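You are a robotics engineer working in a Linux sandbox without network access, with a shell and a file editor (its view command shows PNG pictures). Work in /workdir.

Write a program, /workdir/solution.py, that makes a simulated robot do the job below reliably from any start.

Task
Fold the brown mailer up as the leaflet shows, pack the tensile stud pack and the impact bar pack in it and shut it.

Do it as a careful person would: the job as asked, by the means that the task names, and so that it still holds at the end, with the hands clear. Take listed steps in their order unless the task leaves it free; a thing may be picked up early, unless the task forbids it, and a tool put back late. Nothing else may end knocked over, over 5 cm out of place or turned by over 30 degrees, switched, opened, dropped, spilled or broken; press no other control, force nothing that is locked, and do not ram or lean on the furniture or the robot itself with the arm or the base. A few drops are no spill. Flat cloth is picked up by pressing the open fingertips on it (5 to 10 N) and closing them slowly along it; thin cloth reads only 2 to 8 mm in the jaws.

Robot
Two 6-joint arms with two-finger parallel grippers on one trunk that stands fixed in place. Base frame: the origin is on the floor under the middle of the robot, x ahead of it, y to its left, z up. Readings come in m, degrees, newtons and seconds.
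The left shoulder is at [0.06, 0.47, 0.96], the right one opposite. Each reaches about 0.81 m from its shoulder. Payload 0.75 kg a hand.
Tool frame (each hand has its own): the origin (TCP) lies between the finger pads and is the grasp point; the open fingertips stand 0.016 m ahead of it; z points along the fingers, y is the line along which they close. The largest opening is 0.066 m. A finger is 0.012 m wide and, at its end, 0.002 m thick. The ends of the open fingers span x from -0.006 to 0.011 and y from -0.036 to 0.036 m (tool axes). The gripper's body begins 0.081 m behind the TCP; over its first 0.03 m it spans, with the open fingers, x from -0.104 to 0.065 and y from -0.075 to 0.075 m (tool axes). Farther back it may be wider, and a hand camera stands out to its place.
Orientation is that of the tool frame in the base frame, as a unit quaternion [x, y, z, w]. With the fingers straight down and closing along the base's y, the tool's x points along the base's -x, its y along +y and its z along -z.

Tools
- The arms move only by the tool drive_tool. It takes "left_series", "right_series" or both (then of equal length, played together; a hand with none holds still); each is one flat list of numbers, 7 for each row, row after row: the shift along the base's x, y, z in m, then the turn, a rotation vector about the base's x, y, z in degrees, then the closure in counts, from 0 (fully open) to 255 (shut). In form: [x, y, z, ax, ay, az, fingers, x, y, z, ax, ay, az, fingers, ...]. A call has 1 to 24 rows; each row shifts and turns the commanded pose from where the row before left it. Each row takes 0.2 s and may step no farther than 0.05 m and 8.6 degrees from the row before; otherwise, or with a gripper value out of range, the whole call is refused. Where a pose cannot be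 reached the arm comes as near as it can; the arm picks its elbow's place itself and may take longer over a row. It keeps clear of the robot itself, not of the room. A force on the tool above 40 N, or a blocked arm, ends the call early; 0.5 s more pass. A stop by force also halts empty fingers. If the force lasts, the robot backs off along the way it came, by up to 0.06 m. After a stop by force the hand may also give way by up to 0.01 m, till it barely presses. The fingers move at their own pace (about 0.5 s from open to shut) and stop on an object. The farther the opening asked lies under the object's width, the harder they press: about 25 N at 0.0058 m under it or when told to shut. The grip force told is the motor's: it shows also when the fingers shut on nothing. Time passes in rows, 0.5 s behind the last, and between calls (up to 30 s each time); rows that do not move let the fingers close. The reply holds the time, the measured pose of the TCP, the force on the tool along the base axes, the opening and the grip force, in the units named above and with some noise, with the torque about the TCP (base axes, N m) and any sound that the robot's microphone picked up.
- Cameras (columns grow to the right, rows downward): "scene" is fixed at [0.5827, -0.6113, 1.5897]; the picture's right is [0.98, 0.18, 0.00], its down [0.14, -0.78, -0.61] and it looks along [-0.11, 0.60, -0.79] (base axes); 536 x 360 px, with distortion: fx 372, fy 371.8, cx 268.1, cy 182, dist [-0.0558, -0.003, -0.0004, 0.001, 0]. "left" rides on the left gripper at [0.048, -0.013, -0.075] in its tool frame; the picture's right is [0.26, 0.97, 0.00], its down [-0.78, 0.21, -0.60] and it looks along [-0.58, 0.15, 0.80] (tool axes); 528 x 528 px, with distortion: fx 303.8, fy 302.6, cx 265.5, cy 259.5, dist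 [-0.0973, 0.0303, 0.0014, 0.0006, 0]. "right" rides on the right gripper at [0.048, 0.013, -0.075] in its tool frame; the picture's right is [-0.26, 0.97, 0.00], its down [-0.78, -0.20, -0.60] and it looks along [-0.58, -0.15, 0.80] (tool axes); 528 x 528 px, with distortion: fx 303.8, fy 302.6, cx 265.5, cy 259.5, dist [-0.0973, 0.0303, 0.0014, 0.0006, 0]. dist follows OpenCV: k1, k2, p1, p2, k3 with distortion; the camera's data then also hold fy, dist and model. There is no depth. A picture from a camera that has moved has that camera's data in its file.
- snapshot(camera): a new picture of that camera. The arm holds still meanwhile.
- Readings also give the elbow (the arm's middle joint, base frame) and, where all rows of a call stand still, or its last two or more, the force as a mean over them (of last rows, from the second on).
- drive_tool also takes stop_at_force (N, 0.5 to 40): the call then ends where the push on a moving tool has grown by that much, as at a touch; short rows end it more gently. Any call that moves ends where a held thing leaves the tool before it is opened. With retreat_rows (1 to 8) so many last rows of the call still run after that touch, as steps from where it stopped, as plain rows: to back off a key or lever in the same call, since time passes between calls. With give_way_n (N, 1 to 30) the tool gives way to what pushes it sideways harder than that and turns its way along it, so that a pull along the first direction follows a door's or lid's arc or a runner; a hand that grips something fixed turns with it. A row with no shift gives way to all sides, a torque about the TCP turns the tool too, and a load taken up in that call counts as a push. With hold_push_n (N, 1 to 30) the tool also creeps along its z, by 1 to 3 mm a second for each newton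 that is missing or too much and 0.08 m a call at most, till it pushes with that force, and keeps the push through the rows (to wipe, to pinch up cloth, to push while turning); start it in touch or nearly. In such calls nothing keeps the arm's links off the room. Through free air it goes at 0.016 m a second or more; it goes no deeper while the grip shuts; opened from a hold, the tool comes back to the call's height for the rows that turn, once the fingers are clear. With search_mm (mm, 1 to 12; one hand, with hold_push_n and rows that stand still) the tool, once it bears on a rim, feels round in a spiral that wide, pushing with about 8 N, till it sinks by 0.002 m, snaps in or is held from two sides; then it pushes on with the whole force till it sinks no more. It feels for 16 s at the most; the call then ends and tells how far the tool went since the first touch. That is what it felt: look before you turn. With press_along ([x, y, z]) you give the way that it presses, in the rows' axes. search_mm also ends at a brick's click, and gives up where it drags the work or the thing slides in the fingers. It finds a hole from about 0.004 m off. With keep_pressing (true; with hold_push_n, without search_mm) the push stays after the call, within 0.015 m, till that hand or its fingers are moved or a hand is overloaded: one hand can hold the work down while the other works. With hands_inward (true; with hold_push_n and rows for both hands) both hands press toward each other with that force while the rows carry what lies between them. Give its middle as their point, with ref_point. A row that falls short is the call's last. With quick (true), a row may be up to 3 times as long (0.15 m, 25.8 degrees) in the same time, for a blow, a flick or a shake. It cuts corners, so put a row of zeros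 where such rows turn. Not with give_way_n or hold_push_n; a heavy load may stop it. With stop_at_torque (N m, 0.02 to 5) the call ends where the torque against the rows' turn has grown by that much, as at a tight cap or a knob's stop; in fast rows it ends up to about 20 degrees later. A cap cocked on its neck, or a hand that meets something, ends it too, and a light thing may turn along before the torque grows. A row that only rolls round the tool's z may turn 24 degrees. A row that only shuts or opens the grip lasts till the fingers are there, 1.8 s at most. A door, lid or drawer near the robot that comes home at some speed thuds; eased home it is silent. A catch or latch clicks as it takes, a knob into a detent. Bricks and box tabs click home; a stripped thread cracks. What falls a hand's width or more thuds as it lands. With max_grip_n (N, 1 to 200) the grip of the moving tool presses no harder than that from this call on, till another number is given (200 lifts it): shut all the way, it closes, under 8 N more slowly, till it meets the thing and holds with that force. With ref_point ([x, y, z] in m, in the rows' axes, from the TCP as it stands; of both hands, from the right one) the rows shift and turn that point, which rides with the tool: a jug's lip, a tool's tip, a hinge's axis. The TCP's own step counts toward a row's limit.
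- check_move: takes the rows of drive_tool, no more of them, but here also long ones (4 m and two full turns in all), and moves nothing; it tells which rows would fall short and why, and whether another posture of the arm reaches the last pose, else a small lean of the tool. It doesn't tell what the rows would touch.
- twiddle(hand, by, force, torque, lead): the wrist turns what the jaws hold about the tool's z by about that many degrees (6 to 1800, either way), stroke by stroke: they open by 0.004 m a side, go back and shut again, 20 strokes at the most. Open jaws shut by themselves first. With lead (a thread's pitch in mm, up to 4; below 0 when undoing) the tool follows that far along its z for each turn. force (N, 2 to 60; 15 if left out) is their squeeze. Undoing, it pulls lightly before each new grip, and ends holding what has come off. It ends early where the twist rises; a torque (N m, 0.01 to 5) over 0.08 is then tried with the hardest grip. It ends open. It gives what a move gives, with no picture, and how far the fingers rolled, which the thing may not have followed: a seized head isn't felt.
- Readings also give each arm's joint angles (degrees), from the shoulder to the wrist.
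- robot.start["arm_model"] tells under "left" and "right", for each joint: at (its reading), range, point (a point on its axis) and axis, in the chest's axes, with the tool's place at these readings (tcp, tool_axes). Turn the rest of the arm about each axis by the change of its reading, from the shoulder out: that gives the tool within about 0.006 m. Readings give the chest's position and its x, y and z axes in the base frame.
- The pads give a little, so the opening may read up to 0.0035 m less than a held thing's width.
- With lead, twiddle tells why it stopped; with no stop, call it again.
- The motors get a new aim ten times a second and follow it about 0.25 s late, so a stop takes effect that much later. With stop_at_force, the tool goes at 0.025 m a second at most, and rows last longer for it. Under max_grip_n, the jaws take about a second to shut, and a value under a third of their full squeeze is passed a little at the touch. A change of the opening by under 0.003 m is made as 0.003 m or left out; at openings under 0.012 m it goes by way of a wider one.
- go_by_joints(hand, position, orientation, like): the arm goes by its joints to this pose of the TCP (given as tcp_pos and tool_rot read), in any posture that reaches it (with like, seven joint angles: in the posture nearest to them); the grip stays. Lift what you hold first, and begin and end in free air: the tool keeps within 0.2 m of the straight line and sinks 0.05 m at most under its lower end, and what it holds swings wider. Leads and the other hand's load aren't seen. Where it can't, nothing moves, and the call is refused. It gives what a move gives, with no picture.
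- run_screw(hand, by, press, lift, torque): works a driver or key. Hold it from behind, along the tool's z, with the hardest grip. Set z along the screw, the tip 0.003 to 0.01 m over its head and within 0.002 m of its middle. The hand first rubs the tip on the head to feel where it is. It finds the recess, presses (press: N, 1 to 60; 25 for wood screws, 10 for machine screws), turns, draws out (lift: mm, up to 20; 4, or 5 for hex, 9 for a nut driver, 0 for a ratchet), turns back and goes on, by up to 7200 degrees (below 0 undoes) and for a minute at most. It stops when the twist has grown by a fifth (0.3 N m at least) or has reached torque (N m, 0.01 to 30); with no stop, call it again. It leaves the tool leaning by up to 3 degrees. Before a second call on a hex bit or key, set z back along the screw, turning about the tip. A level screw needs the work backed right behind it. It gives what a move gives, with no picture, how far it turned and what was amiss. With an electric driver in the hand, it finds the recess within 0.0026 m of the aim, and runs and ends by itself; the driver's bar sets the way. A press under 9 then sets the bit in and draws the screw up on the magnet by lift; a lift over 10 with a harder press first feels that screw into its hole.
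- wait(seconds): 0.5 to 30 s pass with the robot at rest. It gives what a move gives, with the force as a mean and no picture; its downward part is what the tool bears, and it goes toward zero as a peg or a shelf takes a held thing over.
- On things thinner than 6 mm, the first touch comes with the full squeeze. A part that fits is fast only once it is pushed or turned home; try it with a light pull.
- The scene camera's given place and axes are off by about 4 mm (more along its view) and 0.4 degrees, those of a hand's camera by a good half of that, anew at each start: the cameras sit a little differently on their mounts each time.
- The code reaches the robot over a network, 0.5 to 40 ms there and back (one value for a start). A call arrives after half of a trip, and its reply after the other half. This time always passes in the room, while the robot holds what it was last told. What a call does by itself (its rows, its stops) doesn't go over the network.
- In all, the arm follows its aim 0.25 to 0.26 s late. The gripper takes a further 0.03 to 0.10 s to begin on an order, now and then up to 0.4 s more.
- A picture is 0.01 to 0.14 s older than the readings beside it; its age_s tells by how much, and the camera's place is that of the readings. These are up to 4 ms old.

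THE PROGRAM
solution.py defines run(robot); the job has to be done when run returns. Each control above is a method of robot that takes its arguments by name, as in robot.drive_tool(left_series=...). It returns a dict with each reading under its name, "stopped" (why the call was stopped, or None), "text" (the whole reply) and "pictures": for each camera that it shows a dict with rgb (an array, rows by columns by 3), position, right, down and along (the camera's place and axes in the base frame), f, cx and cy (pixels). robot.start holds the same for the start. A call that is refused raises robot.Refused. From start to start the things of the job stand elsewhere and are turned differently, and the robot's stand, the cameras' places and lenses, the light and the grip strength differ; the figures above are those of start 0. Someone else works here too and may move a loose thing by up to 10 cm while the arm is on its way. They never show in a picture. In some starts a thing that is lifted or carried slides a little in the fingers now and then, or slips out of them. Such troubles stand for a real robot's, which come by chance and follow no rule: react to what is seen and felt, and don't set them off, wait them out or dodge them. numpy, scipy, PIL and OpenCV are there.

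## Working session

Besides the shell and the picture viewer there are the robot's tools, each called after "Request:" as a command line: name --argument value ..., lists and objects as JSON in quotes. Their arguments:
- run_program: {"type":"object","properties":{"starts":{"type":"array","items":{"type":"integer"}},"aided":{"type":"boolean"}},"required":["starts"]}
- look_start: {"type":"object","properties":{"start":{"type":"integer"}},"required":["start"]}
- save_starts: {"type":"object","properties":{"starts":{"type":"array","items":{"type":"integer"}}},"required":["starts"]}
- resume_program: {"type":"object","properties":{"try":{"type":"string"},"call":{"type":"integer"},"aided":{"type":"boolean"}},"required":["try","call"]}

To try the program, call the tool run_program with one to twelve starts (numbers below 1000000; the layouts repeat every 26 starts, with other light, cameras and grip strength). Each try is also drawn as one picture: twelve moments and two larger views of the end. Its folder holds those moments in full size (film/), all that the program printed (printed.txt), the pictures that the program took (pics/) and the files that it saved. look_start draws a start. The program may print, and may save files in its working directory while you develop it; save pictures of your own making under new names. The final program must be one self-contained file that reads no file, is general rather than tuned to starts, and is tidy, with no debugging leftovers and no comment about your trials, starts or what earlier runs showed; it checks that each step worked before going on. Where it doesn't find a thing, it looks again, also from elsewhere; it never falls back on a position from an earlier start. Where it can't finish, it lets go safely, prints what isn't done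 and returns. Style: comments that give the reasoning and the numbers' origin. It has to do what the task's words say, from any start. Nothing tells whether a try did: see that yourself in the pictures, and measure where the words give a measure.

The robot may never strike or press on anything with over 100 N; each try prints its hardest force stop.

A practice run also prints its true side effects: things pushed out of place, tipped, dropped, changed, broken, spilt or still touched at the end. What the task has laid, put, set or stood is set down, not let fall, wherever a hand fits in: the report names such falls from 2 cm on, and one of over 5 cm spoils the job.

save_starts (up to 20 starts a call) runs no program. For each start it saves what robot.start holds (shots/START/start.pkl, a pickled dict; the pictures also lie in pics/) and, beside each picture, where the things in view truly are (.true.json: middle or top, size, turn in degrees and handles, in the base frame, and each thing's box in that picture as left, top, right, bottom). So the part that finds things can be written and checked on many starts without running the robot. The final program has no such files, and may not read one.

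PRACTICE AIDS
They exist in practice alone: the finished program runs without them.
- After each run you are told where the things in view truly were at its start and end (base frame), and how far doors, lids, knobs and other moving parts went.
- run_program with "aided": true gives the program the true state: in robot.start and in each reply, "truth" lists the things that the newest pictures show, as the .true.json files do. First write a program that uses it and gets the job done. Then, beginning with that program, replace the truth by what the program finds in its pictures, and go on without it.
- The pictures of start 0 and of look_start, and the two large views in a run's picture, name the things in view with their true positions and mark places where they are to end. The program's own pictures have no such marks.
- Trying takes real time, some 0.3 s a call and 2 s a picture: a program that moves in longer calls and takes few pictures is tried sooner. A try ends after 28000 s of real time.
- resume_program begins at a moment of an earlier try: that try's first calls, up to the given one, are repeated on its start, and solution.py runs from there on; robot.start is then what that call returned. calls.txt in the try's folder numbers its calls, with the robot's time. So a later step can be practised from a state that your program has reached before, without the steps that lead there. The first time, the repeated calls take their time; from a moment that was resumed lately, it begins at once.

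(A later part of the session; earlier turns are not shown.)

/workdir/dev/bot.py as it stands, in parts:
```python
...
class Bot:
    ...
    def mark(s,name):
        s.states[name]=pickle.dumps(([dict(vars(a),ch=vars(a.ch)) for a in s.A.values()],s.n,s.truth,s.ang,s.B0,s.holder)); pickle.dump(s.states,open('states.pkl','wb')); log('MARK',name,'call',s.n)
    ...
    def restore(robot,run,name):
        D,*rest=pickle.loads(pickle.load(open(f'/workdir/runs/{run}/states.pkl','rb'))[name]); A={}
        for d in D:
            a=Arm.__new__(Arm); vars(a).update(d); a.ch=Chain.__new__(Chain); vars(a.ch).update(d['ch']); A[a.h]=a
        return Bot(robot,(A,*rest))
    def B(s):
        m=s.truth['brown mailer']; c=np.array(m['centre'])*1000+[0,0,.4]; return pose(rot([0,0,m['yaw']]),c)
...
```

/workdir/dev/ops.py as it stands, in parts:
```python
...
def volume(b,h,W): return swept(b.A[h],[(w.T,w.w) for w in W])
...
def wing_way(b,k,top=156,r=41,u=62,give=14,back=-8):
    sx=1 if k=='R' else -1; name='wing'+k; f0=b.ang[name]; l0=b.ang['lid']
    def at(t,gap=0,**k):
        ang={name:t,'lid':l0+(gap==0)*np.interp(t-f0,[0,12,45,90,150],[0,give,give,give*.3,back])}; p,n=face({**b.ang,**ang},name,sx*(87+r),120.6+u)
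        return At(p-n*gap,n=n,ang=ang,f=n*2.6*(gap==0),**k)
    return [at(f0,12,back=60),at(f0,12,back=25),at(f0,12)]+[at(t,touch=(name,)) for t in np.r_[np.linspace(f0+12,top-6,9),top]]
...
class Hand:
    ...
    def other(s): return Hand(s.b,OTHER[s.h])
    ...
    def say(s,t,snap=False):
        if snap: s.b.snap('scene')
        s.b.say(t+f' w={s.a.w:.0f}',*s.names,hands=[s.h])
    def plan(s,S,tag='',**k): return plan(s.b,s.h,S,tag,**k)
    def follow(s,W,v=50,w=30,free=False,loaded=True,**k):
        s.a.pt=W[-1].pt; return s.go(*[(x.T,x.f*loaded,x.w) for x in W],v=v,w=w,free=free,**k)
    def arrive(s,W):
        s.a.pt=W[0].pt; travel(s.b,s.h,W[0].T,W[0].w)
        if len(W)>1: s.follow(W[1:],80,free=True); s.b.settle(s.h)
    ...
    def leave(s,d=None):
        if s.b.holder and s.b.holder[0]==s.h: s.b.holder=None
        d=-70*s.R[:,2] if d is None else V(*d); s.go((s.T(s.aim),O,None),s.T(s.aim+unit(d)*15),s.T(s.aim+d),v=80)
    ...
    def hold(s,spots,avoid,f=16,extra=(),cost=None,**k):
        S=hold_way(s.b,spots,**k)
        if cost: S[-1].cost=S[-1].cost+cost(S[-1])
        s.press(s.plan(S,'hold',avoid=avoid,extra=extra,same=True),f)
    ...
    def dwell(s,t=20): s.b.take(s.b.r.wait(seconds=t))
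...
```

```bash
cd /workdir; cat dev/ops.py; cat dev/e39.py; cat b.sh last.sh crop.sh; cat dev/off.py 2>/dev/null || cat off.py
```

```text
V=lambda *a:np.array(a,float); O=np.zeros(3); I4=np.eye(4)
def face(ang,name,u,v,off=THICK/2):
    """point on a panel's outer face, and the direction that folds it; u,v are the flat blank's coordinates"""
    T=panel_poses(I4,ang)[name]; return ap(T,[u,v,-off]),T[:3,2]
def low_corner(R,y):
    C=np.array([(x,y,16.) for x in(0,9.5)]); z=C@R[2]; return C[z<z.min()+.3].mean(0)
SIDES=[(d,f) for d in range(-45,46,9) for f in(1,-1)]; SIDECOST=np.array([(d/30)**2 for d,f in SIDES])
def jaws(p,out,lean,w,face=.5,low=False,**k):
    """jaws along out; face>0: the outer finger's pad, face<0: the inner finger's back"""
    R=[tilted(out,lean,d,f) for d,f in SIDES]; y=[f*np.sign(face)*(w/2+abs(face)) for d,f in SIDES]
    return At(p,R,w,[low_corner(r,v) if low else (4.5,v,16) for r,v in zip(R,y)],cost=SIDECOST,**k)
def volume(b,h,W): return swept(b.A[h],[(w.T,w.w) for w in W])
def ear_way(b,name,top=152,r=43,h=26):
    sx=1 if name[-1]=='R' else -1; sy=1 if name[0]=='b' else -1; wall='back' if sy>0 else 'front'; f0=b.ang[name]
    def at(t,gap=0,**k):
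        ang={name:t}; p,n=face({**b.ang,**ang},name,sx*(94.9+r),sy*(61.5+h))
        return At(p-n*gap,n=n,ang=ang,f=n*1.4*(gap==0),**k)
    g=14+.3*max(-f0,0); return [at(f0,g,back=60),at(f0,g,back=25),at(f0,g)]+[at(t,touch=(name,)) for t in np.r_[np.linspace(f0+12,top-6,8),top]]
def wing_way(b,k,top=156,r=41,u=62,give=14,back=-8):
    sx=1 if k=='R' else -1; name='wing'+k; f0=b.ang[name]; l0=b.ang['lid']
    def at(t,gap=0,**k):
        ang={name:t,'lid':l0+(gap==0)*np.interp(t-f0,[0,12,45,90,150],[0,give,give,give*.3,back])}; p,n=face({**b.ang,**ang},name,sx*(87+r),120.6+u)
        return At(p-n*gap,n=n,ang=ang,f=n*2.6*(gap==0),**k)
    return [at(f0,12,back=60),at(f0,12,back=25),at(f0,12)]+[at(t,touch=(name,)) for t in np.r_[np.linspace(f0+12,top-6,9),top]]
def hold_way(b,spots,lean=45,**k):
    tilt=np.degrees(np.arccos(-ANY[:,2,2])); i=tilt<lean+1
    R=np.tile(ANY[i],(len(spots),1,1)); p=np.repeat([(x,y,1.4) for x,y,*_ in spots],i.sum(),0); c=np.concatenate([(tilt[i]/30)**2+sum(s[2:]) for s in spots])
    return [At(p,R,n=-EZ,cost=c,back=z,**k) for z in(70,30,0)]
class Edge:
    """a free edge of the flat blank: its point e, outward direction, the hinge that it turns about, the lift's angle and forces"""
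    def __init__(s,e,out,c,axis,top,fn,ft,names,fade=((25,50),(1,.6))): s.fade=fade; s.e=V(*e,-1.4); s.out=out; s.c=V(*c,-1.4); s.axis=axis; s.top=top; s.fn=fn; s.ft=ft; s.names=names
    def X(s,t,shift=O): return about(s.c+shift,s.axis*t)
LID=('back','lid','tuck','wingL','wingR')
def back_edge(): return Edge((-112,224.8),hor(109.6),(0,66),EX,39,1.8,6.2,LID,((28,39),(1,.9)))
def front_edge(x): return Edge((x,-120.4),-EY,(0,-61.5),-EX,51,3.4,10,('front',))
def side_edge(k):
    sx=1 if k=='R' else -1; return Edge((sx*221.7,0),sx*EX,(sx*157.4,0),-sx*EY,51,2.2,9,('outer'+k,'top'+k,'inner'+k))
def pry_way(E):
    J=lambda p,**k:jaws(p,E.out,8,66,1,True,skip=E.names,**k)
    return [J(E.e+EZ*70),J(E.e-E.out*6+EZ*9),J(E.e+E.out*6),J(ap(E.X(E.top),E.e))]
OVER=((139,6),(144,9))
def press_force(t,f,out,down): return unit(arc(O,1-down,t+90,out)-down*EZ)*f
def front_way(b,x,t0):
    c=V(x,-61.5,0); out=-EY; e=arc(c,58.9,t0,out,off=1.4); p=V(x,e[1]-6,max(e[2]-9,2)); J=lambda p,l,w,t,**k:jaws(p,out,l,w,.5,True,ang={'front':t},skip=('front',),**k)
    S=[J(p+EZ*70,14,62,t0),J(p,14,62,t0)]
    for t,l,w,m,d in((t0+5,15,62,9,0),(35,17,60,9,0),(50,20,56,9,0),(65,20,50,10,.2),(80,20,44,11,.5),(95,20,36,12.5,.6),(110,20,28,14,.6),(122,18,20,15,.6),(133,15,14,15.5,.5)):
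        S.append(J(arc(c-EX*max(t-80,0)/7,58.9,t,out,off=1.4)-arc(O,m,max(90-l,t),out),l,w,t,f=arc(O,np.interp(t,[30,110],[3.6,5.2]),max(t,40)+90,out)-arc(O,5*d,t,out)-EX*2*d))
    S+=[J(arc(c-EX*8,44,t,out,off=1.4),14,14,t,f=press_force(t,f,out,.5)) for t,f in OVER]
    for k in S: k.cost=((np.degrees(np.arcsin(-k.R[:,0,2]))-32)/30)**2
    return S
def back_way(b,ang):
    E=back_edge(); x=-35; c=V(x,61.5,0); e=ap(panel_poses(I4,ang)['wingL'],E.e); b0,l0=ang['back'],ang['lid']
    J=lambda p,l,t,d,o=E.out,**k:jaws(p,o,l,0,-2,True,ang={'back':t,'lid':l0+d},touch=LID,**k); p=e-EZ*min(14,e[2]-1)
    S=[J(p+E.out*8+EZ*70,24,b0,0),J(p+E.out*8,24,b0,0)]
    for t,d in((b0+2,2),(b0+11,8),(28,12),(44,12),(60,12),(76,12)):
        X=panel_poses(I4,{'back':t,'lid':l0+d})['wingL']; th=t+l0+d; l=np.interp(th,[30,60,95],[24,26,35]); o=unit(E.out+(EY-E.out)*np.interp(th,[45,90],[0,1]))
        S.append(J(ap(X,E.e-E.out*2)-arc(O,16,max(110-l,th),EY),l,t,d,o,f=X[:3,:3]@(-E.out*np.interp(th,[25,50],[1.5,0])+EZ*1.6)))
    S+=[J(arc(c-EX*30,100,93,EY,off=1.4),45,88,8,EY,f=-EY*2.5)]+[J(arc(c,49,t,EY,off=1.4),l,t,d-l0,EY,f=arc(O,f,t+90,EY)) for t,l,d,f in((92,45,0,4.5),(105,45,0,5),(120,44,-5,6.5),(132,42,-22,9))]
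    S+=[J(arc(c,49,t,EY,off=1.4),42,t,104-t-l0,EY,f=press_force(t,f+3,EY,.5)) for t,f in OVER]
    return S+[jaws(c+p,EY,l,0,-2,True,skip=LID) for p,l in(((0,-25,45),42),((0,5,52),45),((-20,30,110),40),((-60,30,190),30))]
HULL=np.array([(c[0]+x*c[3],c[1]+y*c[4],c[2]+z*c[5]) for c in BOXES for x in(-1,1) for y in(-1,1) for z in(-1,1)])
def lid_stop(at):
    """how well the hand stops the lid while the back wall goes over"""
    P=HULL@np.swapaxes(at.R,1,2)+at.T[:,None,:3,3]-arc((0,61.5,0),59.1,144,EY); d=np.hypot(P[...,1],P[...,2])
    a=np.where((abs(P[...,0])<80)&(d<165),np.degrees(np.arctan2(P[...,2],P[...,1])),150); i=a.argmin(1); k=np.arange(len(i))
    return ((a[k,i]-104)/7)**2+(np.maximum(100-d[k,i],0)/10)**2
class Side:
    """one double side wall as a chain of three hinges"""
    def __init__(s,k): s.k=k; s.sx=1 if k=='R' else -1; s.out=s.sx*EX; s.names=('outer'+k,'top'+k,'inner'+k); s.C=s.out*98.3
    def at(s,o,t,i,d,off=1.4): return arc(s.C+arc(O,59.1,o,s.out)+arc(O,6.7,o+t,s.out),d,o+t+i,s.out,off=off)
    def tip(s,o,t,i,lean,m): return s.at(o,t,i,57.6)-arc(O,m,max(110-lean,o+t+i),s.out)
    def J(s,p,l,w,face=-2,**k): return jaws(p,s.out,l,w,face,skip=s.names+('fear'+s.k,'bear'+s.k),**k)
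    def lift(s,ang):
        o0,t0,i0=[ang[n] for n in s.names]; out=s.out; p=s.tip(o0,t0,i0,35,15); p[2]=max(p[2],1); S=[s.J(p+out*8+EZ*70,35,0),s.J(p+out*8,35,0),s.J(p,35,0,f=-out*1.5)]
        for o,l,m in((12,38,15),(27,42,16),(45,44,18),(60,42,20),(75,38,22),(90,34,24)):
            S.append(s.J(s.tip(o,t0+8,i0+8,l,m),l,0,f=arc(O,1.4,o+t0+i0+106,out)))
        return S
    def roll(s,ang):
        o0,t0,i0=[ang[n] for n in s.names]; out=s.out; p=s.tip(o0,t0,i0,38,38)+out*16; S=[s.J(p+arc(O,70,62,out),38,0),s.J(p,38,0)]; i=i0+12
        for o,l,w in((o0+8,38,0),((o0+96)/2,36,0),(88,34,10)): S.append(s.J(s.tip(o,t0+6,i0+6,l,39),l,w,f=arc(O,2,o+t0+i0+125,out)))
        for t,l,w in((18,32,18),(35,28,26),(55,24,34),(72,20,38)): S.append(s.J(s.at(92,t,i,18),l,w,f=arc(O,4.5,92+t+i+90+max(60-t,0)/2,out)))
        return S+[s.J(out*x+EZ*z,l,w,-.1,f=-EZ*f) for x,z,l,w,f in((72,46,14,36,4),(69,35,8,36,3),(67,23,3,36,2),(66,10,0,36,1))]
def brace_way(sx):
    """open fingers laid across the sloping tops of both ears of one side"""
    out=sx*EX; S=[(l,d,f) for l in(48,54,60) for d in(0,) for f in(1,-1)]; R=[frame(-out*np.sin(np.radians(l))-EZ*np.cos(np.radians(l)),EY*f) for l,d,f in S]
    pt=[(14.3,0,0) if r[2,0]<0 else (-7.2,0,0) for r in R]; N=('fear'+'LR'[sx>0],'bear'+'LR'[sx>0])
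    return [At(out*94.9+EZ*z,R,w,pt,cost=[(l-54)**2/36 for l,d,f in S],skip=N,f=-EZ*f) for z,w,f in((130,60,0),(72,60,0),(62,60,5),(55,44,8),(50,28,10),(45,12,12))]
class Hand:
    def __init__(s,b,h): s.b=b; s.h=h; s.a=b.A[h]; s.names=()
    def T(s,p,R=None): R=s.R if R is None else R; return s.b.B0@pose(R,np.asarray(p,float)-R@s.a.pt)
    @property
    def p(s): return s.b.tip(s.h)
    @property
    def R(s): return (inv(s.b.B0)@s.a.goal)[:3,:3]
    @property
    def aim(s): return ap(inv(s.b.B0)@s.a.goal,s.a.pt)
    @property
    def F(s): return s.b.B0[:3,:3].T@s.a.force
    @property
    def other(s): return Hand(s.b,OTHER[s.h])
    def go(s,*W,**k): return s.b.go(**{s.h:list(W)},**k)
    def to(s,p,f=None,w=None,v=40,free=False,**k): return s.go((s.T(p),f,w),v=v,free=free,**k)
    def say(s,t,snap=False):
        if snap: s.b.snap('scene')
        s.b.say(t+f' w={s.a.w:.0f}',*s.names,hands=[s.h])
    def plan(s,S,tag='',**k): return plan(s.b,s.h,S,tag,**k)
    def follow(s,W,v=50,w=30,free=False,loaded=True,**k):
        s.a.pt=W[-1].pt; return s.go(*[(x.T,x.f*loaded,x.w) for x in W],v=v,w=w,free=free,**k)
    def arrive(s,W):
        s.a.pt=W[0].pt; travel(s.b,s.h,W[0].T,W[0].w)
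        if len(W)>1: s.follow(W[1:],80,free=True); s.b.settle(s.h)
    def trace(s,W,fmax=10,gain=.8,v=40,w=25,tag='',snap=(),x=O):
        """the load that the model lacks is learnt from the joints' deflection"""
        for i,k in enumerate(W):
            t=k.f+x; t=t*min(1,fmax/(np.linalg.norm(t)+1e-9)); s.a.pt=k.pt
            s.go((k.T,t,k.w),v=v,w=w,free=False); x=t-k.f+gain*(s.F-t)
            if tag: s.say(f'{tag}{i}',i in snap)
        return x
    def leave(s,d=None):
        if s.b.holder and s.b.holder[0]==s.h: s.b.holder=None
        d=-70*s.R[:,2] if d is None else V(*d); s.go((s.T(s.aim),O,None),s.T(s.aim+unit(d)*15),s.T(s.aim+d),v=80)
    def home(s): travel(s.b,s.h,PARK[s.h])
    def hold(s,spots,avoid,f=16,extra=(),cost=None,**k):
        S=hold_way(s.b,spots,**k)
        if cost: S[-1].cost=S[-1].cost+cost(S[-1])
        s.press(s.plan(S,'hold',avoid=avoid,extra=extra,same=True),f)
    def press(s,W,f):
        s.arrive(W[:2]); p=W[-1].p; s.to(p+EZ*6,free=True,v=60); s.b.settle(s.h); s.to(p,v=25); s.to(p,f=-EZ*f,hold=1); s.b.holder=(s.h,f); s.say('hold')
    def dwell(s,t=20): s.b.take(s.b.r.wait(seconds=t))
    def pry(s,W,E):
        """friction lift: open jaws, the outer finger's pad on the edge"""
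        s.arrive(W[:2]); e=E.e.copy(); out=E.out; ok=False
        s.to(e-out*6+EZ*2.8,f=(0,0,-2),v=20,hold=1); e[2]=s.p[2]-2.8; s.say('top'); s.go((s.T(e-out*6+EZ*7),O,None),v=30,free=False)
        for k in range(5):
            s.to(e+out*6+EZ*7,f=O,v=50); s.to(e+out*6,f=(0,0,-4),v=15,hold=1)
            if s.p[2]>e[2]+1.9: s.say('landed high'); s.to(e+out*6+EZ*7,f=O); e=e+out*5; continue
            s.to(e-out*1.5,f=-out*E.ft-EZ*4,v=15,hold=1)
            for _ in range(3):
                if -s.F@out>E.ft*.6: break
                s.to(s.p-out*2,v=15,hold=1)
            p=s.p; s.to(p,f=-out*E.ft-EZ*3); s.say('push'); X=lambda t:E.X(t,p-E.e); e=e+out*((p-e)@out)
            s.go(*[(s.T(ap(X(t),p)),X(t)[:3,:3]@(-out*E.ft*np.interp(t,*E.fade)+EZ*E.fn*min(1,t/14)),None) for t in np.linspace(E.top/13,E.top,6)],v=45,free=False); s.say('pry')
            ok=-s.F@out>1.3
            s.go(*[(s.T(ap(X(t),p+out*d)),O,None) for d,t in((3,E.top-5),(12,E.top*.6))],v=40,free=False)
            if ok: break
        s.leave((0,0,70)); s.say('pried',True); return ok
    def overfold(s,c,out,goal,f):
        """press the wall on till the fingertip shows the angle, and let the crease set"""
        for k in range(7):
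            d=s.p-c; t=np.degrees(np.arctan2(d[2],d@out))-.7; s.say(f'over {t:.1f} f {f:.0f}')
            if t>goal-2.5 or f>=21: break
            f=min(21,f+np.clip((goal-t)*.5,1.5,4)); t=min(t+5,goal); s.to(arc(c,np.hypot(d@out,d[2]),t+.7,out),f=press_force(t,f,out,.45),v=15,hold=2)
        s.to(s.p,f=press_force(t,f*.85,out,.45)); s.dwell(25); d=s.p-c; s.say(f'held {np.degrees(np.arctan2(d[2],d@out))-.7:.1f}',True)
    def back(s):
        b=s.b; s.names=('back','lid','bearL'); E=back_edge(); P=s.plan(pry_way(E),'pry',avoid=(),same=True); W=s.plan(back_way(b,dict(back=7,lid=1)),'back',avoid=())
        s.other.hold([(-20+dx,y,abs(dx)/30+(y+40)/25) for dx in(0,30,60) for y in(-48,-32,-16)],volume(b,s.h,P+W[:-4]),20,cost=lid_stop,lean=54)
        s.pry(P,E); b.mark('priedB'); need(b.ang['lid']+b.ang['back']>3); W=s.plan(back_way(b,b.ang),'back')
        s.arrive(W[:2]); s.follow(W[2:5],v=50); s.say('lift'); s.follow(W[5:8],v=80); s.say('up'); s.follow(W[8:10],v=70); s.follow(W[10:-4],v=30); s.overfold(V(W[-5].p[0],61.5,0),EY,146,13)
        s.follow(W[-4:-2],v=60); s.follow(W[-2:],v=100,free=True); s.other.leave(); s.home(); s.say('end',True)
    def front(s):
        b=s.b; s.names=('front','fearR'); o=s.other; options=[]
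        for x,lean in((50,36),(70,36),(35,27),(60,18),(25,45)):
            S=pry_way(front_edge(x)); S[0].cost=S[0].cost+((np.degrees(np.arcsin(-S[0].R[:,0,2]))-lean)/4)**2; P=s.plan(S,avoid=(),same=True,strict=False); c=b.last
            H=o.plan(hold_way(b,[(x-dx,y,dx/40) for dx in(25,42) for y in(0,20,35)]),avoid=volume(b,s.h,P),same=True,strict=False); options.append((c+b.last,x,P,H))
            if c+b.last<25: break
        c,x,P,H=min(options,key=lambda t:t[0]); log('front pry',[round(t[0]) for t in options]); need(c<100)
        o.press(H,21); s.pry(P,front_edge(x)); o.leave(); b.mark('pried'); need(b.ang['front']>8); x=78
        W=s.plan(front_way(b,x,b.ang['front']),'front',avoid=())
        o.hold([(xx,y,abs(xx-x+60)/15) for xx in(0,-20,-40,-60) for y in(12,28)],volume(b,s.h,W),21,extra=[card(b.B0,{**b.ang,'front':t},('front','fearL')) for t in(125,150)])
        s.arrive(W[:2]); s.follow(W[2:7]); s.say('up'); s.follow(W[7:-2],v=35); s.say('over'); s.follow(W[-2:],v=25); s.overfold(V(x-8,-61.5,0),-EY,156,9)
        s.follow(W[-3:-9:-1],loaded=False); s.leave((0,-10,70)); s.say('end',True); o.leave()
    def ear(s,name,W):
        s.names=(name,'back' if name[0]=='b' else 'front'); s.arrive(W[:3]); s.follow(W[3:-3],v=60); s.trace(W[-3:],fmax=4,tag=name); s.dwell(); s.say('held',True)
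        s.follow(W[-2:-7:-1],v=70,loaded=False); s.leave(); s.say('end',True)
    def ears(s):
        b=s.b; k=s.h[0].upper(); sx=1 if k=='R' else -1; N=('bear'+k,'fear'+k); W=[]; a0=dict(b.ang)
        for n in N: W.append(s.plan(ear_way(b,n),n,avoid=())); b.ang[n]=90
        b.ang=a0; s.home(); s.other.hold([(-sx*x,0,(x-30)/30) for x in(30,50,70)],volume(b,s.h,W[0]+W[1]),12)
        s.ear(N[0],W[0]); s.ear(N[1],s.plan(ear_way(b,N[1]),N[1]))
    def side(s,brace):
        b=s.b; D=Side(s.h[0].upper()); o=s.other; out=D.out; s.names=D.names+('front','back'); E=side_edge(D.k)
        P=s.plan(pry_way(E),'pry',same=True,avoid=()); W=s.plan(D.lift(dict(zip(D.names,(0,2,16)))),'lift',avoid=())
        if not brace: W+=s.plan(D.roll(dict(zip(D.names,(42,3,18)))),'roll',avoid=())
        o.hold([(-D.sx*x,0,x/30) for x in(0,25,50,65)],volume(b,s.h,P+W),18)
        need(s.pry(P,E)); W=s.plan(D.lift(b.ang),'lift'); s.arrive(W[:2]); s.follow(W[2:],v=50); s.say('lift'); s.follow(W[-2:-6:-1],loaded=False,v=60); s.leave((30*D.sx,0,60)); s.say('rest',True)
        if brace:
            o.leave(); W=o.plan(brace_way(-D.sx),'brace',same=True); o.arrive(W[:2]); o.follow(W[2:],v=12,hold=2); s.say('braced',True)
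        b.mark('up'+D.k); W=s.plan(D.roll(b.ang),'roll'); s.arrive(W[:2]); s.follow(W[2:-5],v=35,w=15); s.say('top'); s.follow(W[-5:],v=25,w=15); s.say('down')
        s.a.pt=TIP; s.to(out*85+EZ*11,f=O,w=32,v=20); o.leave((0,0,40)); b.mark('half'+D.k); b.clicks=0
        for k in range(3):
            s.to(out*92+EZ*11,f=O,w=20,v=20,hold=2); s.say('half')
            for _ in range(3):
                if not s.to(out*95+EZ*11,w=5,v=20,hold=5)['stopped']: break
            s.say('shut'); b.grip(s.h,cnt(38),4); s.to(s.p+EZ*70,v=60,free=True); s.say('out'); b.grip(s.h,255,4)
            s.to(out*94.5+EZ*68,free=True); b.settle(s.h); s.to(out*94.5+EZ*61,v=15); s.to(out*94+EZ*60.5,f=-EZ*12,hold=3); s.say('press'); s.leave((0,0,30))
            if b.clicks: break
            s.to(out*88+EZ*80,w=40); s.to(out*88+EZ*11)
        s.say('end',True); s.home(); o.home()
def shift(b,target,n=9):
    B=b.B0; H={h:Hand(b,h) for h in HANDS}; k=int(max(np.linalg.norm(ap(target,(x,0,0))-ap(B,(x,0,0))) for x in(-128,128))/25)+1
    Bs=[interp(B,target,u) for u in np.linspace(0,1,k+1)]; W={}; avoid=()
    for h,sx in(('left',-1),('right',1)):
        spots=[(sx*x,y,abs(x-128)/30+abs(y)/40) for x in(30,70,128,185) for y in(-30,0,30)]; at=lambda X,i:hold_way(b,spots,B=X)[i]
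        W[h]=plan(b,h,[at(B,0),at(B,2),at(Bs[k//2],2),at(target,2),at(target,0)],'shift',avoid=avoid,same=True); avoid=swept(b.A[h],[(w.T,0) for w in W[h][:2]])
    G={}; P={}
    for h,s in H.items():
        s.arrive(W[h][:1]); P[h]=p=W[h][1].p; s.to(p+EZ*6,free=True,v=70); b.settle(h); s.to(p,v=25); s.to(p,f=(0,0,-n),hold=1); G[h]=inv(B)@s.T((*p[:2],s.p[2]))
    x={h:np.zeros(3) for h in H}
    for X0,X in zip(Bs,Bs[1:]):
        W={}
        for h,s in H.items():
            d=B[:3,:3].T@(ap(X,P[h])-ap(X0,P[h])); f=.35*n*d/max(np.linalg.norm(d),4)+x[h]-EZ*n
            W[h]=[(interp(X0,X,.15)@G[h],f,None),(X@G[h],f,None)]
        b.go(**W,v=40,free=False)
        for h,s in H.items(): x[h]=np.clip(x[h]+.5*(s.F-B[:3,:3].T@s.a.f)*[1,1,0],-2,2)
    b.say('shift')
    for h,s in H.items(): s.a.qd=s.a.q.copy()
    b.go(**{h:[(s.a.goal,(0,0,-n),None),(s.a.goal,(0,0,0),None),s.a.goal@pose(p=[0,0,-15]),s.a.goal@pose(p=[0,0,-70])] for h,s in H.items()},v=80)
    b.snap('scene'); b.B0=b.B(); D=inv(target)@b.B0; log('shifted',D[:2,3],rv(D[:3,:3])[2])
def surroundings(b,B,packs):
    R=rot([0,0,-45]); m=ap(B,[0,86,0]); b.mat=pose(R,m); c=np.mean(packs,0)
    b.things={'leaflet':(b.mat@pose(rot([-25,0,0]),[0,247,0])@pose(p=[0,50,148]),V(300,50,150)),'board':(pose(R,[*c[:2],752]),V(100,100,14))}
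def run(robot):
    try: main(robot)
    except Stop: log('STOPPED')
def need(c):
    if not c: raise Stop()
def main(robot):
    b=Bot.restore(robot,'070_start4','sideR'); b.B0=b.B(); L,R=Hand(b,'left'),Hand(b,'right'); b.things={}
    L.side(False); b.snap('scene'); b.mark('sides'); log(b.ang)
cat /workdir/dev/geo.py /workdir/dev/bot.py /workdir/dev/plan2.py /workdir/dev/ops.py /workdir/dev/$1.py > /workdir/solution.py
d=$(ls -d /workdir/runs/* | tail -1); echo $d; cut -c1-${1:-200} $d/log.txt | tail -${2:-80}
# sh crop.sh x0 y0 x1 y1 scale cols files...  -> view/m.png
python3 - "$@" <<'P'
import sys,cv2
sys.path.insert(0,'/workdir'); from mont import mont
x0,y0,x1,y1=map(int,sys.argv[1:5]); sc=float(sys.argv[5]); ims=[]
for f in sys.argv[7:]:
    i=cv2.resize(cv2.imread(f)[y0:y1,x0:x1],None,fx=sc,fy=sc,interpolation=cv2.INTER_CUBIC); cv2.putText(i,f.split('/')[-1],(3,14),0,0.45,(0,255,255),1); ims.append(i)
cv2.imwrite('/workdir/view/m.png',mont(ims,int(sys.argv[6])))
P
# offline helper: b = Bot on a saved start without a robot
import sys,pickle,json,os,time,numpy as np
os.makedirs('/tmp/dry',exist_ok=True); os.chdir('/tmp/dry')
for f in('geo','bot','plan2','ops'): exec(open(f'/workdir/dev/{f}.py').read())
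def log(*a): print(*a)
class Fake: pass
def bot(n=4):
    r=Fake(); r.start=pickle.load(open(f'/workdir/shots/{n}/start.pkl','rb')); b=Bot(r); b.ang={n:0. for n in HINGES}
    for h,a in b.A.items(): a.qd=Reach(a.ch)(PARK[h][None])[0][0]
    return b
def show(W):
    for w in W:
        z=-w.R[:,2]; print('   ',w.p.round(),'lean',round(np.degrees(np.arccos(z[2]))),'az',round(np.degrees(np.arctan2(z[1],z[0]))),'camx',w.R[:,0].round(1),'q',w.q.round(),w.low)
def truth(n):
    T={t['name']:t for t in json.load(open(f'/workdir/shots/{n}/pics/000_scene.true.json'))['things']}; m=T['brown mailer']
    return place(m['centre'][0]*1000,m['centre'][1]*1000,m['yaw']),[np.array(T[k]['centre'])*1000 for k in('tensile stud pack','impact bar pack')],T
def cost(b,h,S,**k): plan(b,h,S,'',avoid=(),strict=False,**k); return round(b.last)
```

```bash
cd /workdir; ls runs/071_start4 runs/071_start4/pics runs/071_start4/film; tail -3 runs/071_start4/log.txt; tail -3 runs/071_start4/calls.txt; cat dev/e38.py
```

```text
runs/071_start4:
calls.txt
film
film.png
log.txt
pics
printed.txt
solution.py
states.pkl

runs/071_start4/film:
00_642s.png
01_675s.png
02_675s.png
03_709s.png
04_709s.png
05_730s.png
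06_730s.png
07_758s.png
08_758s.png
09_768s.png
10_768s.png
11_769s.png

runs/071_start4/pics:
355_scene.json
355_scene.png
375_scene.json
375_scene.png
383_scene.json
383_scene.png
402_scene.json
402_scene.png
406_scene.json
406_scene.png
345 end w=0 l tip [-95.5   0.9  89.5] err [-1.   0.9 -1. ] P [-0.2 -0.6 -1.1] raw 6 6 box [-1.  2. -1.] -87.0 0 outerL=89.6 topL=80.8 innerL=98.4 front=89.3 back=90.1
MARK sides call 349
{'outerL': 89.6, 'topL': 80.8, 'fearL': 89.5, 'innerL': 98.4, 'bearL': 89.5, 'front': 89.3, 'back': 90.1, 'wingL': 1.2, 'lid': -26.2, 'outerR': 89.5, 'fearR': 89.5, 'bearR': 89.5, 'innerR': 87.8, 'topR': 91.5, 'wingR': -0.0, 'tuck': 0.0}
347 765.9 s drive_tool
348 768.5 s drive_tool
349 768.5 s snapshot
def main(robot):
    b=Bot.restore(robot,'063_start4','braced'); b.B0=b.B(); L,s=Hand(b,'left'),Hand(b,'right'); b.things={}; D=Side('R'); N=D.names
    s.names=N+('front','back'); L.names=('front','back','fearL','bearL')
    W=s.plan(D.roll(b.ang),'roll'); s.arrive(W[:2]); s.say('arrived',True); s.follow(W[2:-5],v=35,w=15); s.say('top')
    for w in W[-5:]:
        s.follow([w],v=25,w=15); s.say('roll')
        if np.linalg.norm(s.F)>22: return
    b.mark('down'); s.a.pt=TIP; s.go((s.T((92,0,10)),O,20),v=20,free=False); s.say('half')
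    L.leave((0,0,40)); s.say('free'); b.mark('half')
    s.to((95,0,10),v=20); b.grip(s.h,255,10,max_grip_n=9); s.say('shut'); b.snap('left'); b.mark('pinched')
    b.grip(s.h,cnt(22),5,max_grip_n=200); s.say('open'); b.snap('left')
```

View /workdir/runs/071_start4/pics/406_scene.png

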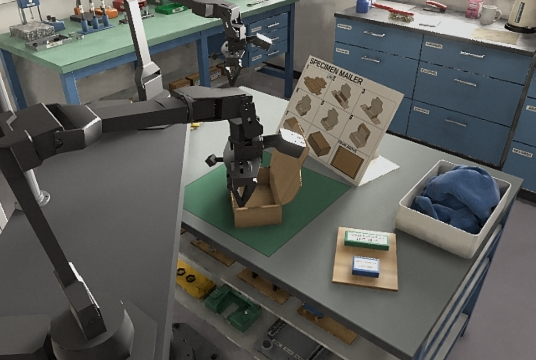

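```bash
cd /workdir; cat > dev/e40.py <<'E'
def main(robot):
    b=Bot.restore(robot,'071_start4','sides'); b.B0=b.B(); L,R=Hand(b,'left'),Hand(b,'right'); b.things={}
    s=R; k='R'; sx=1; s.names=('wingR','lid','back','wingL')
    W=s.plan(wing_way(b,k),'wing',avoid=())
    s.other.hold([(sx*x,y,abs(x)/30+abs(y+10)/30) for x in(-40,-20,0,20) for y in(-30,-10,10)],volume(b,s.h,W),20)
    s.arrive(W[:3]); s.say('arr',True); b.mark('w0')
    for i,w in enumerate(W[3:]):
        s.follow([w],v=40); s.say(f'w{i} {w.ang}',True)
    s.dwell(); s.say('held',True); s.follow(W[-2:-7:-1],v=70,loaded=False); s.leave(); s.say('end',True)
E
sh b.sh e40
```

```text
(no output)
```

Request:
resume_program --try "071_start4" --call 349 --aided true

```text
start 4: the program ran to its end; ended at 830 s after 38 calls; force stops 0; side effects: sp mailer is still touched; picture: runs/072_start4/film.png
truly, at the start (base frame, m): brown mailer middle [0.371, 0.027, 0.741], turned -53.0 degrees; tensile stud pack middle [0.647, -0.148, 0.756], turned -17.0 degrees; brown mailer inside top [0.375, 0.029, 0.743], turned -53.0 degrees; impact bar pack middle [0.62, -0.24, 0.756], turned -17.0 degrees; brown mailer left outer wall middle [0.294, 0.129, 0.741], turned to 0.0 degrees (shut 90.0, open 0.0); brown mailer left wall top middle [0.274, 0.155, 0.741], turned to 0.0 degrees (shut 90.0, open 0.0); brown mailer left front ear middle [0.226, 0.07, 0.741], turned to -0.0 degrees (shut 90.0, open 0.0); brown mailer left inner wall middle [0.255, 0.181, 0.741], turned to 0.0 degrees (shut 90.0, open 0.0); brown mailer left back ear middle [0.369, 0.179, 0.741], turned to 0.0 degrees (shut 90.0, open 0.0); brown mailer front wall middle [0.299, -0.028, 0.741], turned to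 0.0 degrees (shut 90.0, open 0.0); brown mailer back wall middle [0.444, 0.082, 0.741], turned to -0.0 degrees (shut 90.0, open 0.0); brown mailer left lid wing middle [0.451, 0.223, 0.741], turned to 0.0 degrees (shut 90.0, open 0.0); brown mailer lid middle [0.515, 0.136, 0.741], turned to -0.0 degrees (shut 90.0, open 0.0); brown mailer right outer wall middle [0.449, -0.075, 0.741], turned to 0.0 degrees (shut 90.0, open 0.0); brown mailer right front ear middle [0.374, -0.125, 0.741], turned to -0.0 degrees (shut 90.0, open 0.0); brown mailer right back ear middle [0.517, -0.016, 0.741], turned to 0.0 degrees (shut 90.0, open 0.0)
truly, at the end (base frame, m): brown mailer middle [0.375, 0.055, 0.741], turned -87.0 degrees; tensile stud pack middle [0.647, -0.148, 0.756], turned -17.0 degrees; brown mailer inside top [0.379, 0.055, 0.743], turned -87.0 degrees; impact bar pack middle [0.62, -0.24, 0.756], turned -17.0 degrees; brown mailer front wall middle [0.314, 0.051, 0.771], turned to 89.4 degrees (shut 90.0, open 0.0); brown mailer back wall middle [0.436, 0.058, 0.771], turned to 91.2 degrees (shut 90.0, open 0.0); brown mailer right lid wing middle [0.437, -0.051, 0.862], turned to 1.2 degrees (shut 90.0, open 0.0); brown mailer left inner wall middle [0.37, 0.146, 0.773], turned to 98.4 degrees (shut 90.0, open 0.0); brown mailer right outer wall middle [0.381, -0.044, 0.771], turned to 89.5 degrees (shut 90.0, open 0.0); brown mailer left front ear middle [0.336, 0.148, 0.77], turned to 89.5 degrees (shut 90.0, open 0.0); brown mailer left outer wall middle [0.37, 0.153, 0.771], turned to 89.6 degrees (shut 90.0, open 0.0); brown mailer right wall top middle [0.381, -0.04, 0.8], turned to 91.4 degrees (shut 90.0, open 0.0); brown mailer left wall top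 middle [0.37, 0.15, 0.801], turned to 80.8 degrees (shut 90.0, open 0.0); brown mailer left back ear middle [0.403, 0.152, 0.769], turned to 89.6 degrees (shut 90.0, open 0.0); brown mailer lid middle [0.431, 0.058, 0.86], turned to 3.0 degrees (shut 90.0, open 0.0); brown mailer left lid wing middle [0.424, 0.167, 0.862], turned to 1.2 degrees (shut 90.0, open 0.0)
truly, parts that move: brown mailer left outer wall turns from 90 (shut) to 0 (open) degrees: 0 at the start, 0 to 90.4 on the way, 89.6 at the end; brown mailer left wall top turns from 90 (shut) to 0 (open) degrees: 0 at the start, -1.1 to 98.2 on the way, 80.8 at the end; brown mailer left front ear turns from 90 (shut) to 0 (open) degrees: -0 at the start, -0 to 90.8 on the way, 89.5 at the end; brown mailer left inner wall turns from 90 (shut) to 0 (open) degrees: 0 at the start, 0 to 107.7 on the way, 98.4 at the end; brown mailer left back ear turns from 90 (shut) to 0 (open) degrees: 0 at the start, 0 to 90.4 on the way, 89.6 at the end; brown mailer front wall turns from 90 (shut) to 0 (open) degrees: 0 at the start, 0 to 89.4 on the way, 89.4 at the end; brown mailer back wall turns from 90 (shut) to 0 (open) degrees: -0 at the start, -0 to 91.3 on the way, 91.2 at the end; brown mailer left lid wing turns from 90 (shut) to 0 (open) degrees: 0 at the start, 0 to 1.2 on the way, 1.2 at the end
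```

```bash
cd /workdir; sh last.sh 280 40
```

```text
/workdir/runs/072_start4
plan wing right 1 {}
plan hold left 1 {}
356 hold w=0 l tip [ 1.9 -9.   2.5] err [1.9 1.  0.4] P [ -0.4  -0.5 -16.3] raw 19 5 box [ 0. -0. -0.] -87.0 0
362 arr w=0 r tip [128.6 103.6 107.4] err [ 0.6  0.3 -0.3] P [-0.6  0.4 -0.1] raw 19 14 box [ 0. -0. -0.] -87.0 0 wingR=-0.0 lid=-26.2 back=90.1 wingL=1.2?
MARK w0 call 362
364 w0 {'wingR': np.float64(12.0), 'lid': np.float64(-12.2)} w=0 r tip [127.1  67.2 117.3] err [-1.  -3.4 -3.2] P [-0.3 -1.7  1.6] raw 21 16 box [ 0. -0. -0.] -87.0 0 wingR=13.4 lid=-12.4 back=91.3 wingL=1.2?
366 w1 {'wingR': np.float64(29.25), 'lid': np.float64(-12.2)} w=0 r tip [125.5  57.5 121.9] err [ 0.8 -0.7 -1.3] P [-1.4 -2.2  1.2] raw 20 15 box [ 0. -0. -0.] -87.0 0 wingR=13.7 lid=-1.8 back=91.3 wingL=1.2?
368 w2 {'wingR': np.float64(46.5), 'lid': np.float64(-12.526666666666666)} w=0 r tip [118.4  48.4 125.2] err [ 1.   0.7 -0.4] P [-1.9 -2.1  1.5] raw 20 14 box [ 0. -0. -0.] -87.0 0 wingR=13.7 lid=8.5 back=91.3 wingL=1.2?
370 w3 {'wingR': np.float64(63.75), 'lid': np.float64(-16.28333333333333)} w=0 r tip [108.1  45.2 129. ] err [0.2 0.5 0.5] P [-3.3 -0.4 -0.4] raw 19 5 box [ 0. -0. -0.] -87.0 0 wingR=13.0 lid=13.3 back=91.3 wingL=1.2?
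372 w4 {'wingR': np.float64(81.0), 'lid': np.float64(-20.04)} w=0 r tip [ 96.3  45.6 131.1] err [-0.3  0.7  0.1] P [-2.7 -0.2  0. ] raw 19 11 box [ 0. -0. -0.] -87.0 0 wingR=10.9 lid=16.1 back=91.3 wingL=1.2?
374 w5 {'wingR': np.float64(98.25), 'lid': np.float64(-23.6775)} w=0 r tip [ 85.   51.  132.6] err [0.5 2.4 0.2] P [-1.5 -1.1  0.6] raw 19 12 box [ 0. -0. -0.] -87.0 0 wingR=9.2 lid=15.9 back=91.3 wingL=1.2?
376 w6 {'wingR': np.float64(115.5), 'lid': np.float64(-27.185)} w=0 r tip [ 73.8  57.5 131.2] err [ 0.8  2.4 -0.7] P [-2.4  0.5 -0.4] raw 19 11 box [ 0. -0. -0.] -87.0 0 wingR=6.6 lid=14.6 back=91.3 wingL=1.2?
378 w7 {'wingR': np.float64(132.75), 'lid': np.float64(-30.6925)} w=0 r tip [ 65.6  70.8 128.3] err [ 3.9  5.8 -0.8] P [-2.7  0.4  0.9] raw 20 13 box [ 0. -0. -0.] -87.0 0 wingR=7.7 lid=14.4 back=91.3 wingL=1.2?
380 w8 {'wingR': np.float64(150.0), 'lid': np.float64(-34.2)} w=0 r tip [ 57.3  82.6 121. ] err [ 4.1  5.8 -2.5] P [-1.3  0.1  0.6] raw 18 13 box [ 0. -0. -0.] -87.0 0 wingR=4.1 lid=9.6 back=91.3 wingL=1.2?
382 w9 {'wingR': np.float64(156.0), 'lid': np.float64(-34.2)} w=0 r tip [ 56.2  87.1 120.2] err [ 5.3  7.3 -1.4] P [-2.9  1.3 -0.2] raw 19 14 box [ 0. -0. -0.] -87.0 0 wingR=2.0 lid=7.9 back=91.3 wingL=1.2?
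384 held w=0 r tip [ 56.   89.  120.4] err [ 5.1  9.2 -1.2] P [-3.5  1.6 -0.4] raw 19 6 box [ 0. -0. -0.] -87.0 0 wingR=1.9 lid=7.5 back=90.9 wingL=1.2?
387 end w=0 r tip [163.2  55.8 152.3] err [ 0.9 -0.1 -0.3] P [-1.1  0.9 -0.4] raw 19 12 box [ 0. -0. -0.] -87.0 0 wingR=1.2 lid=3.0 back=91.2 wingL=1.2
```

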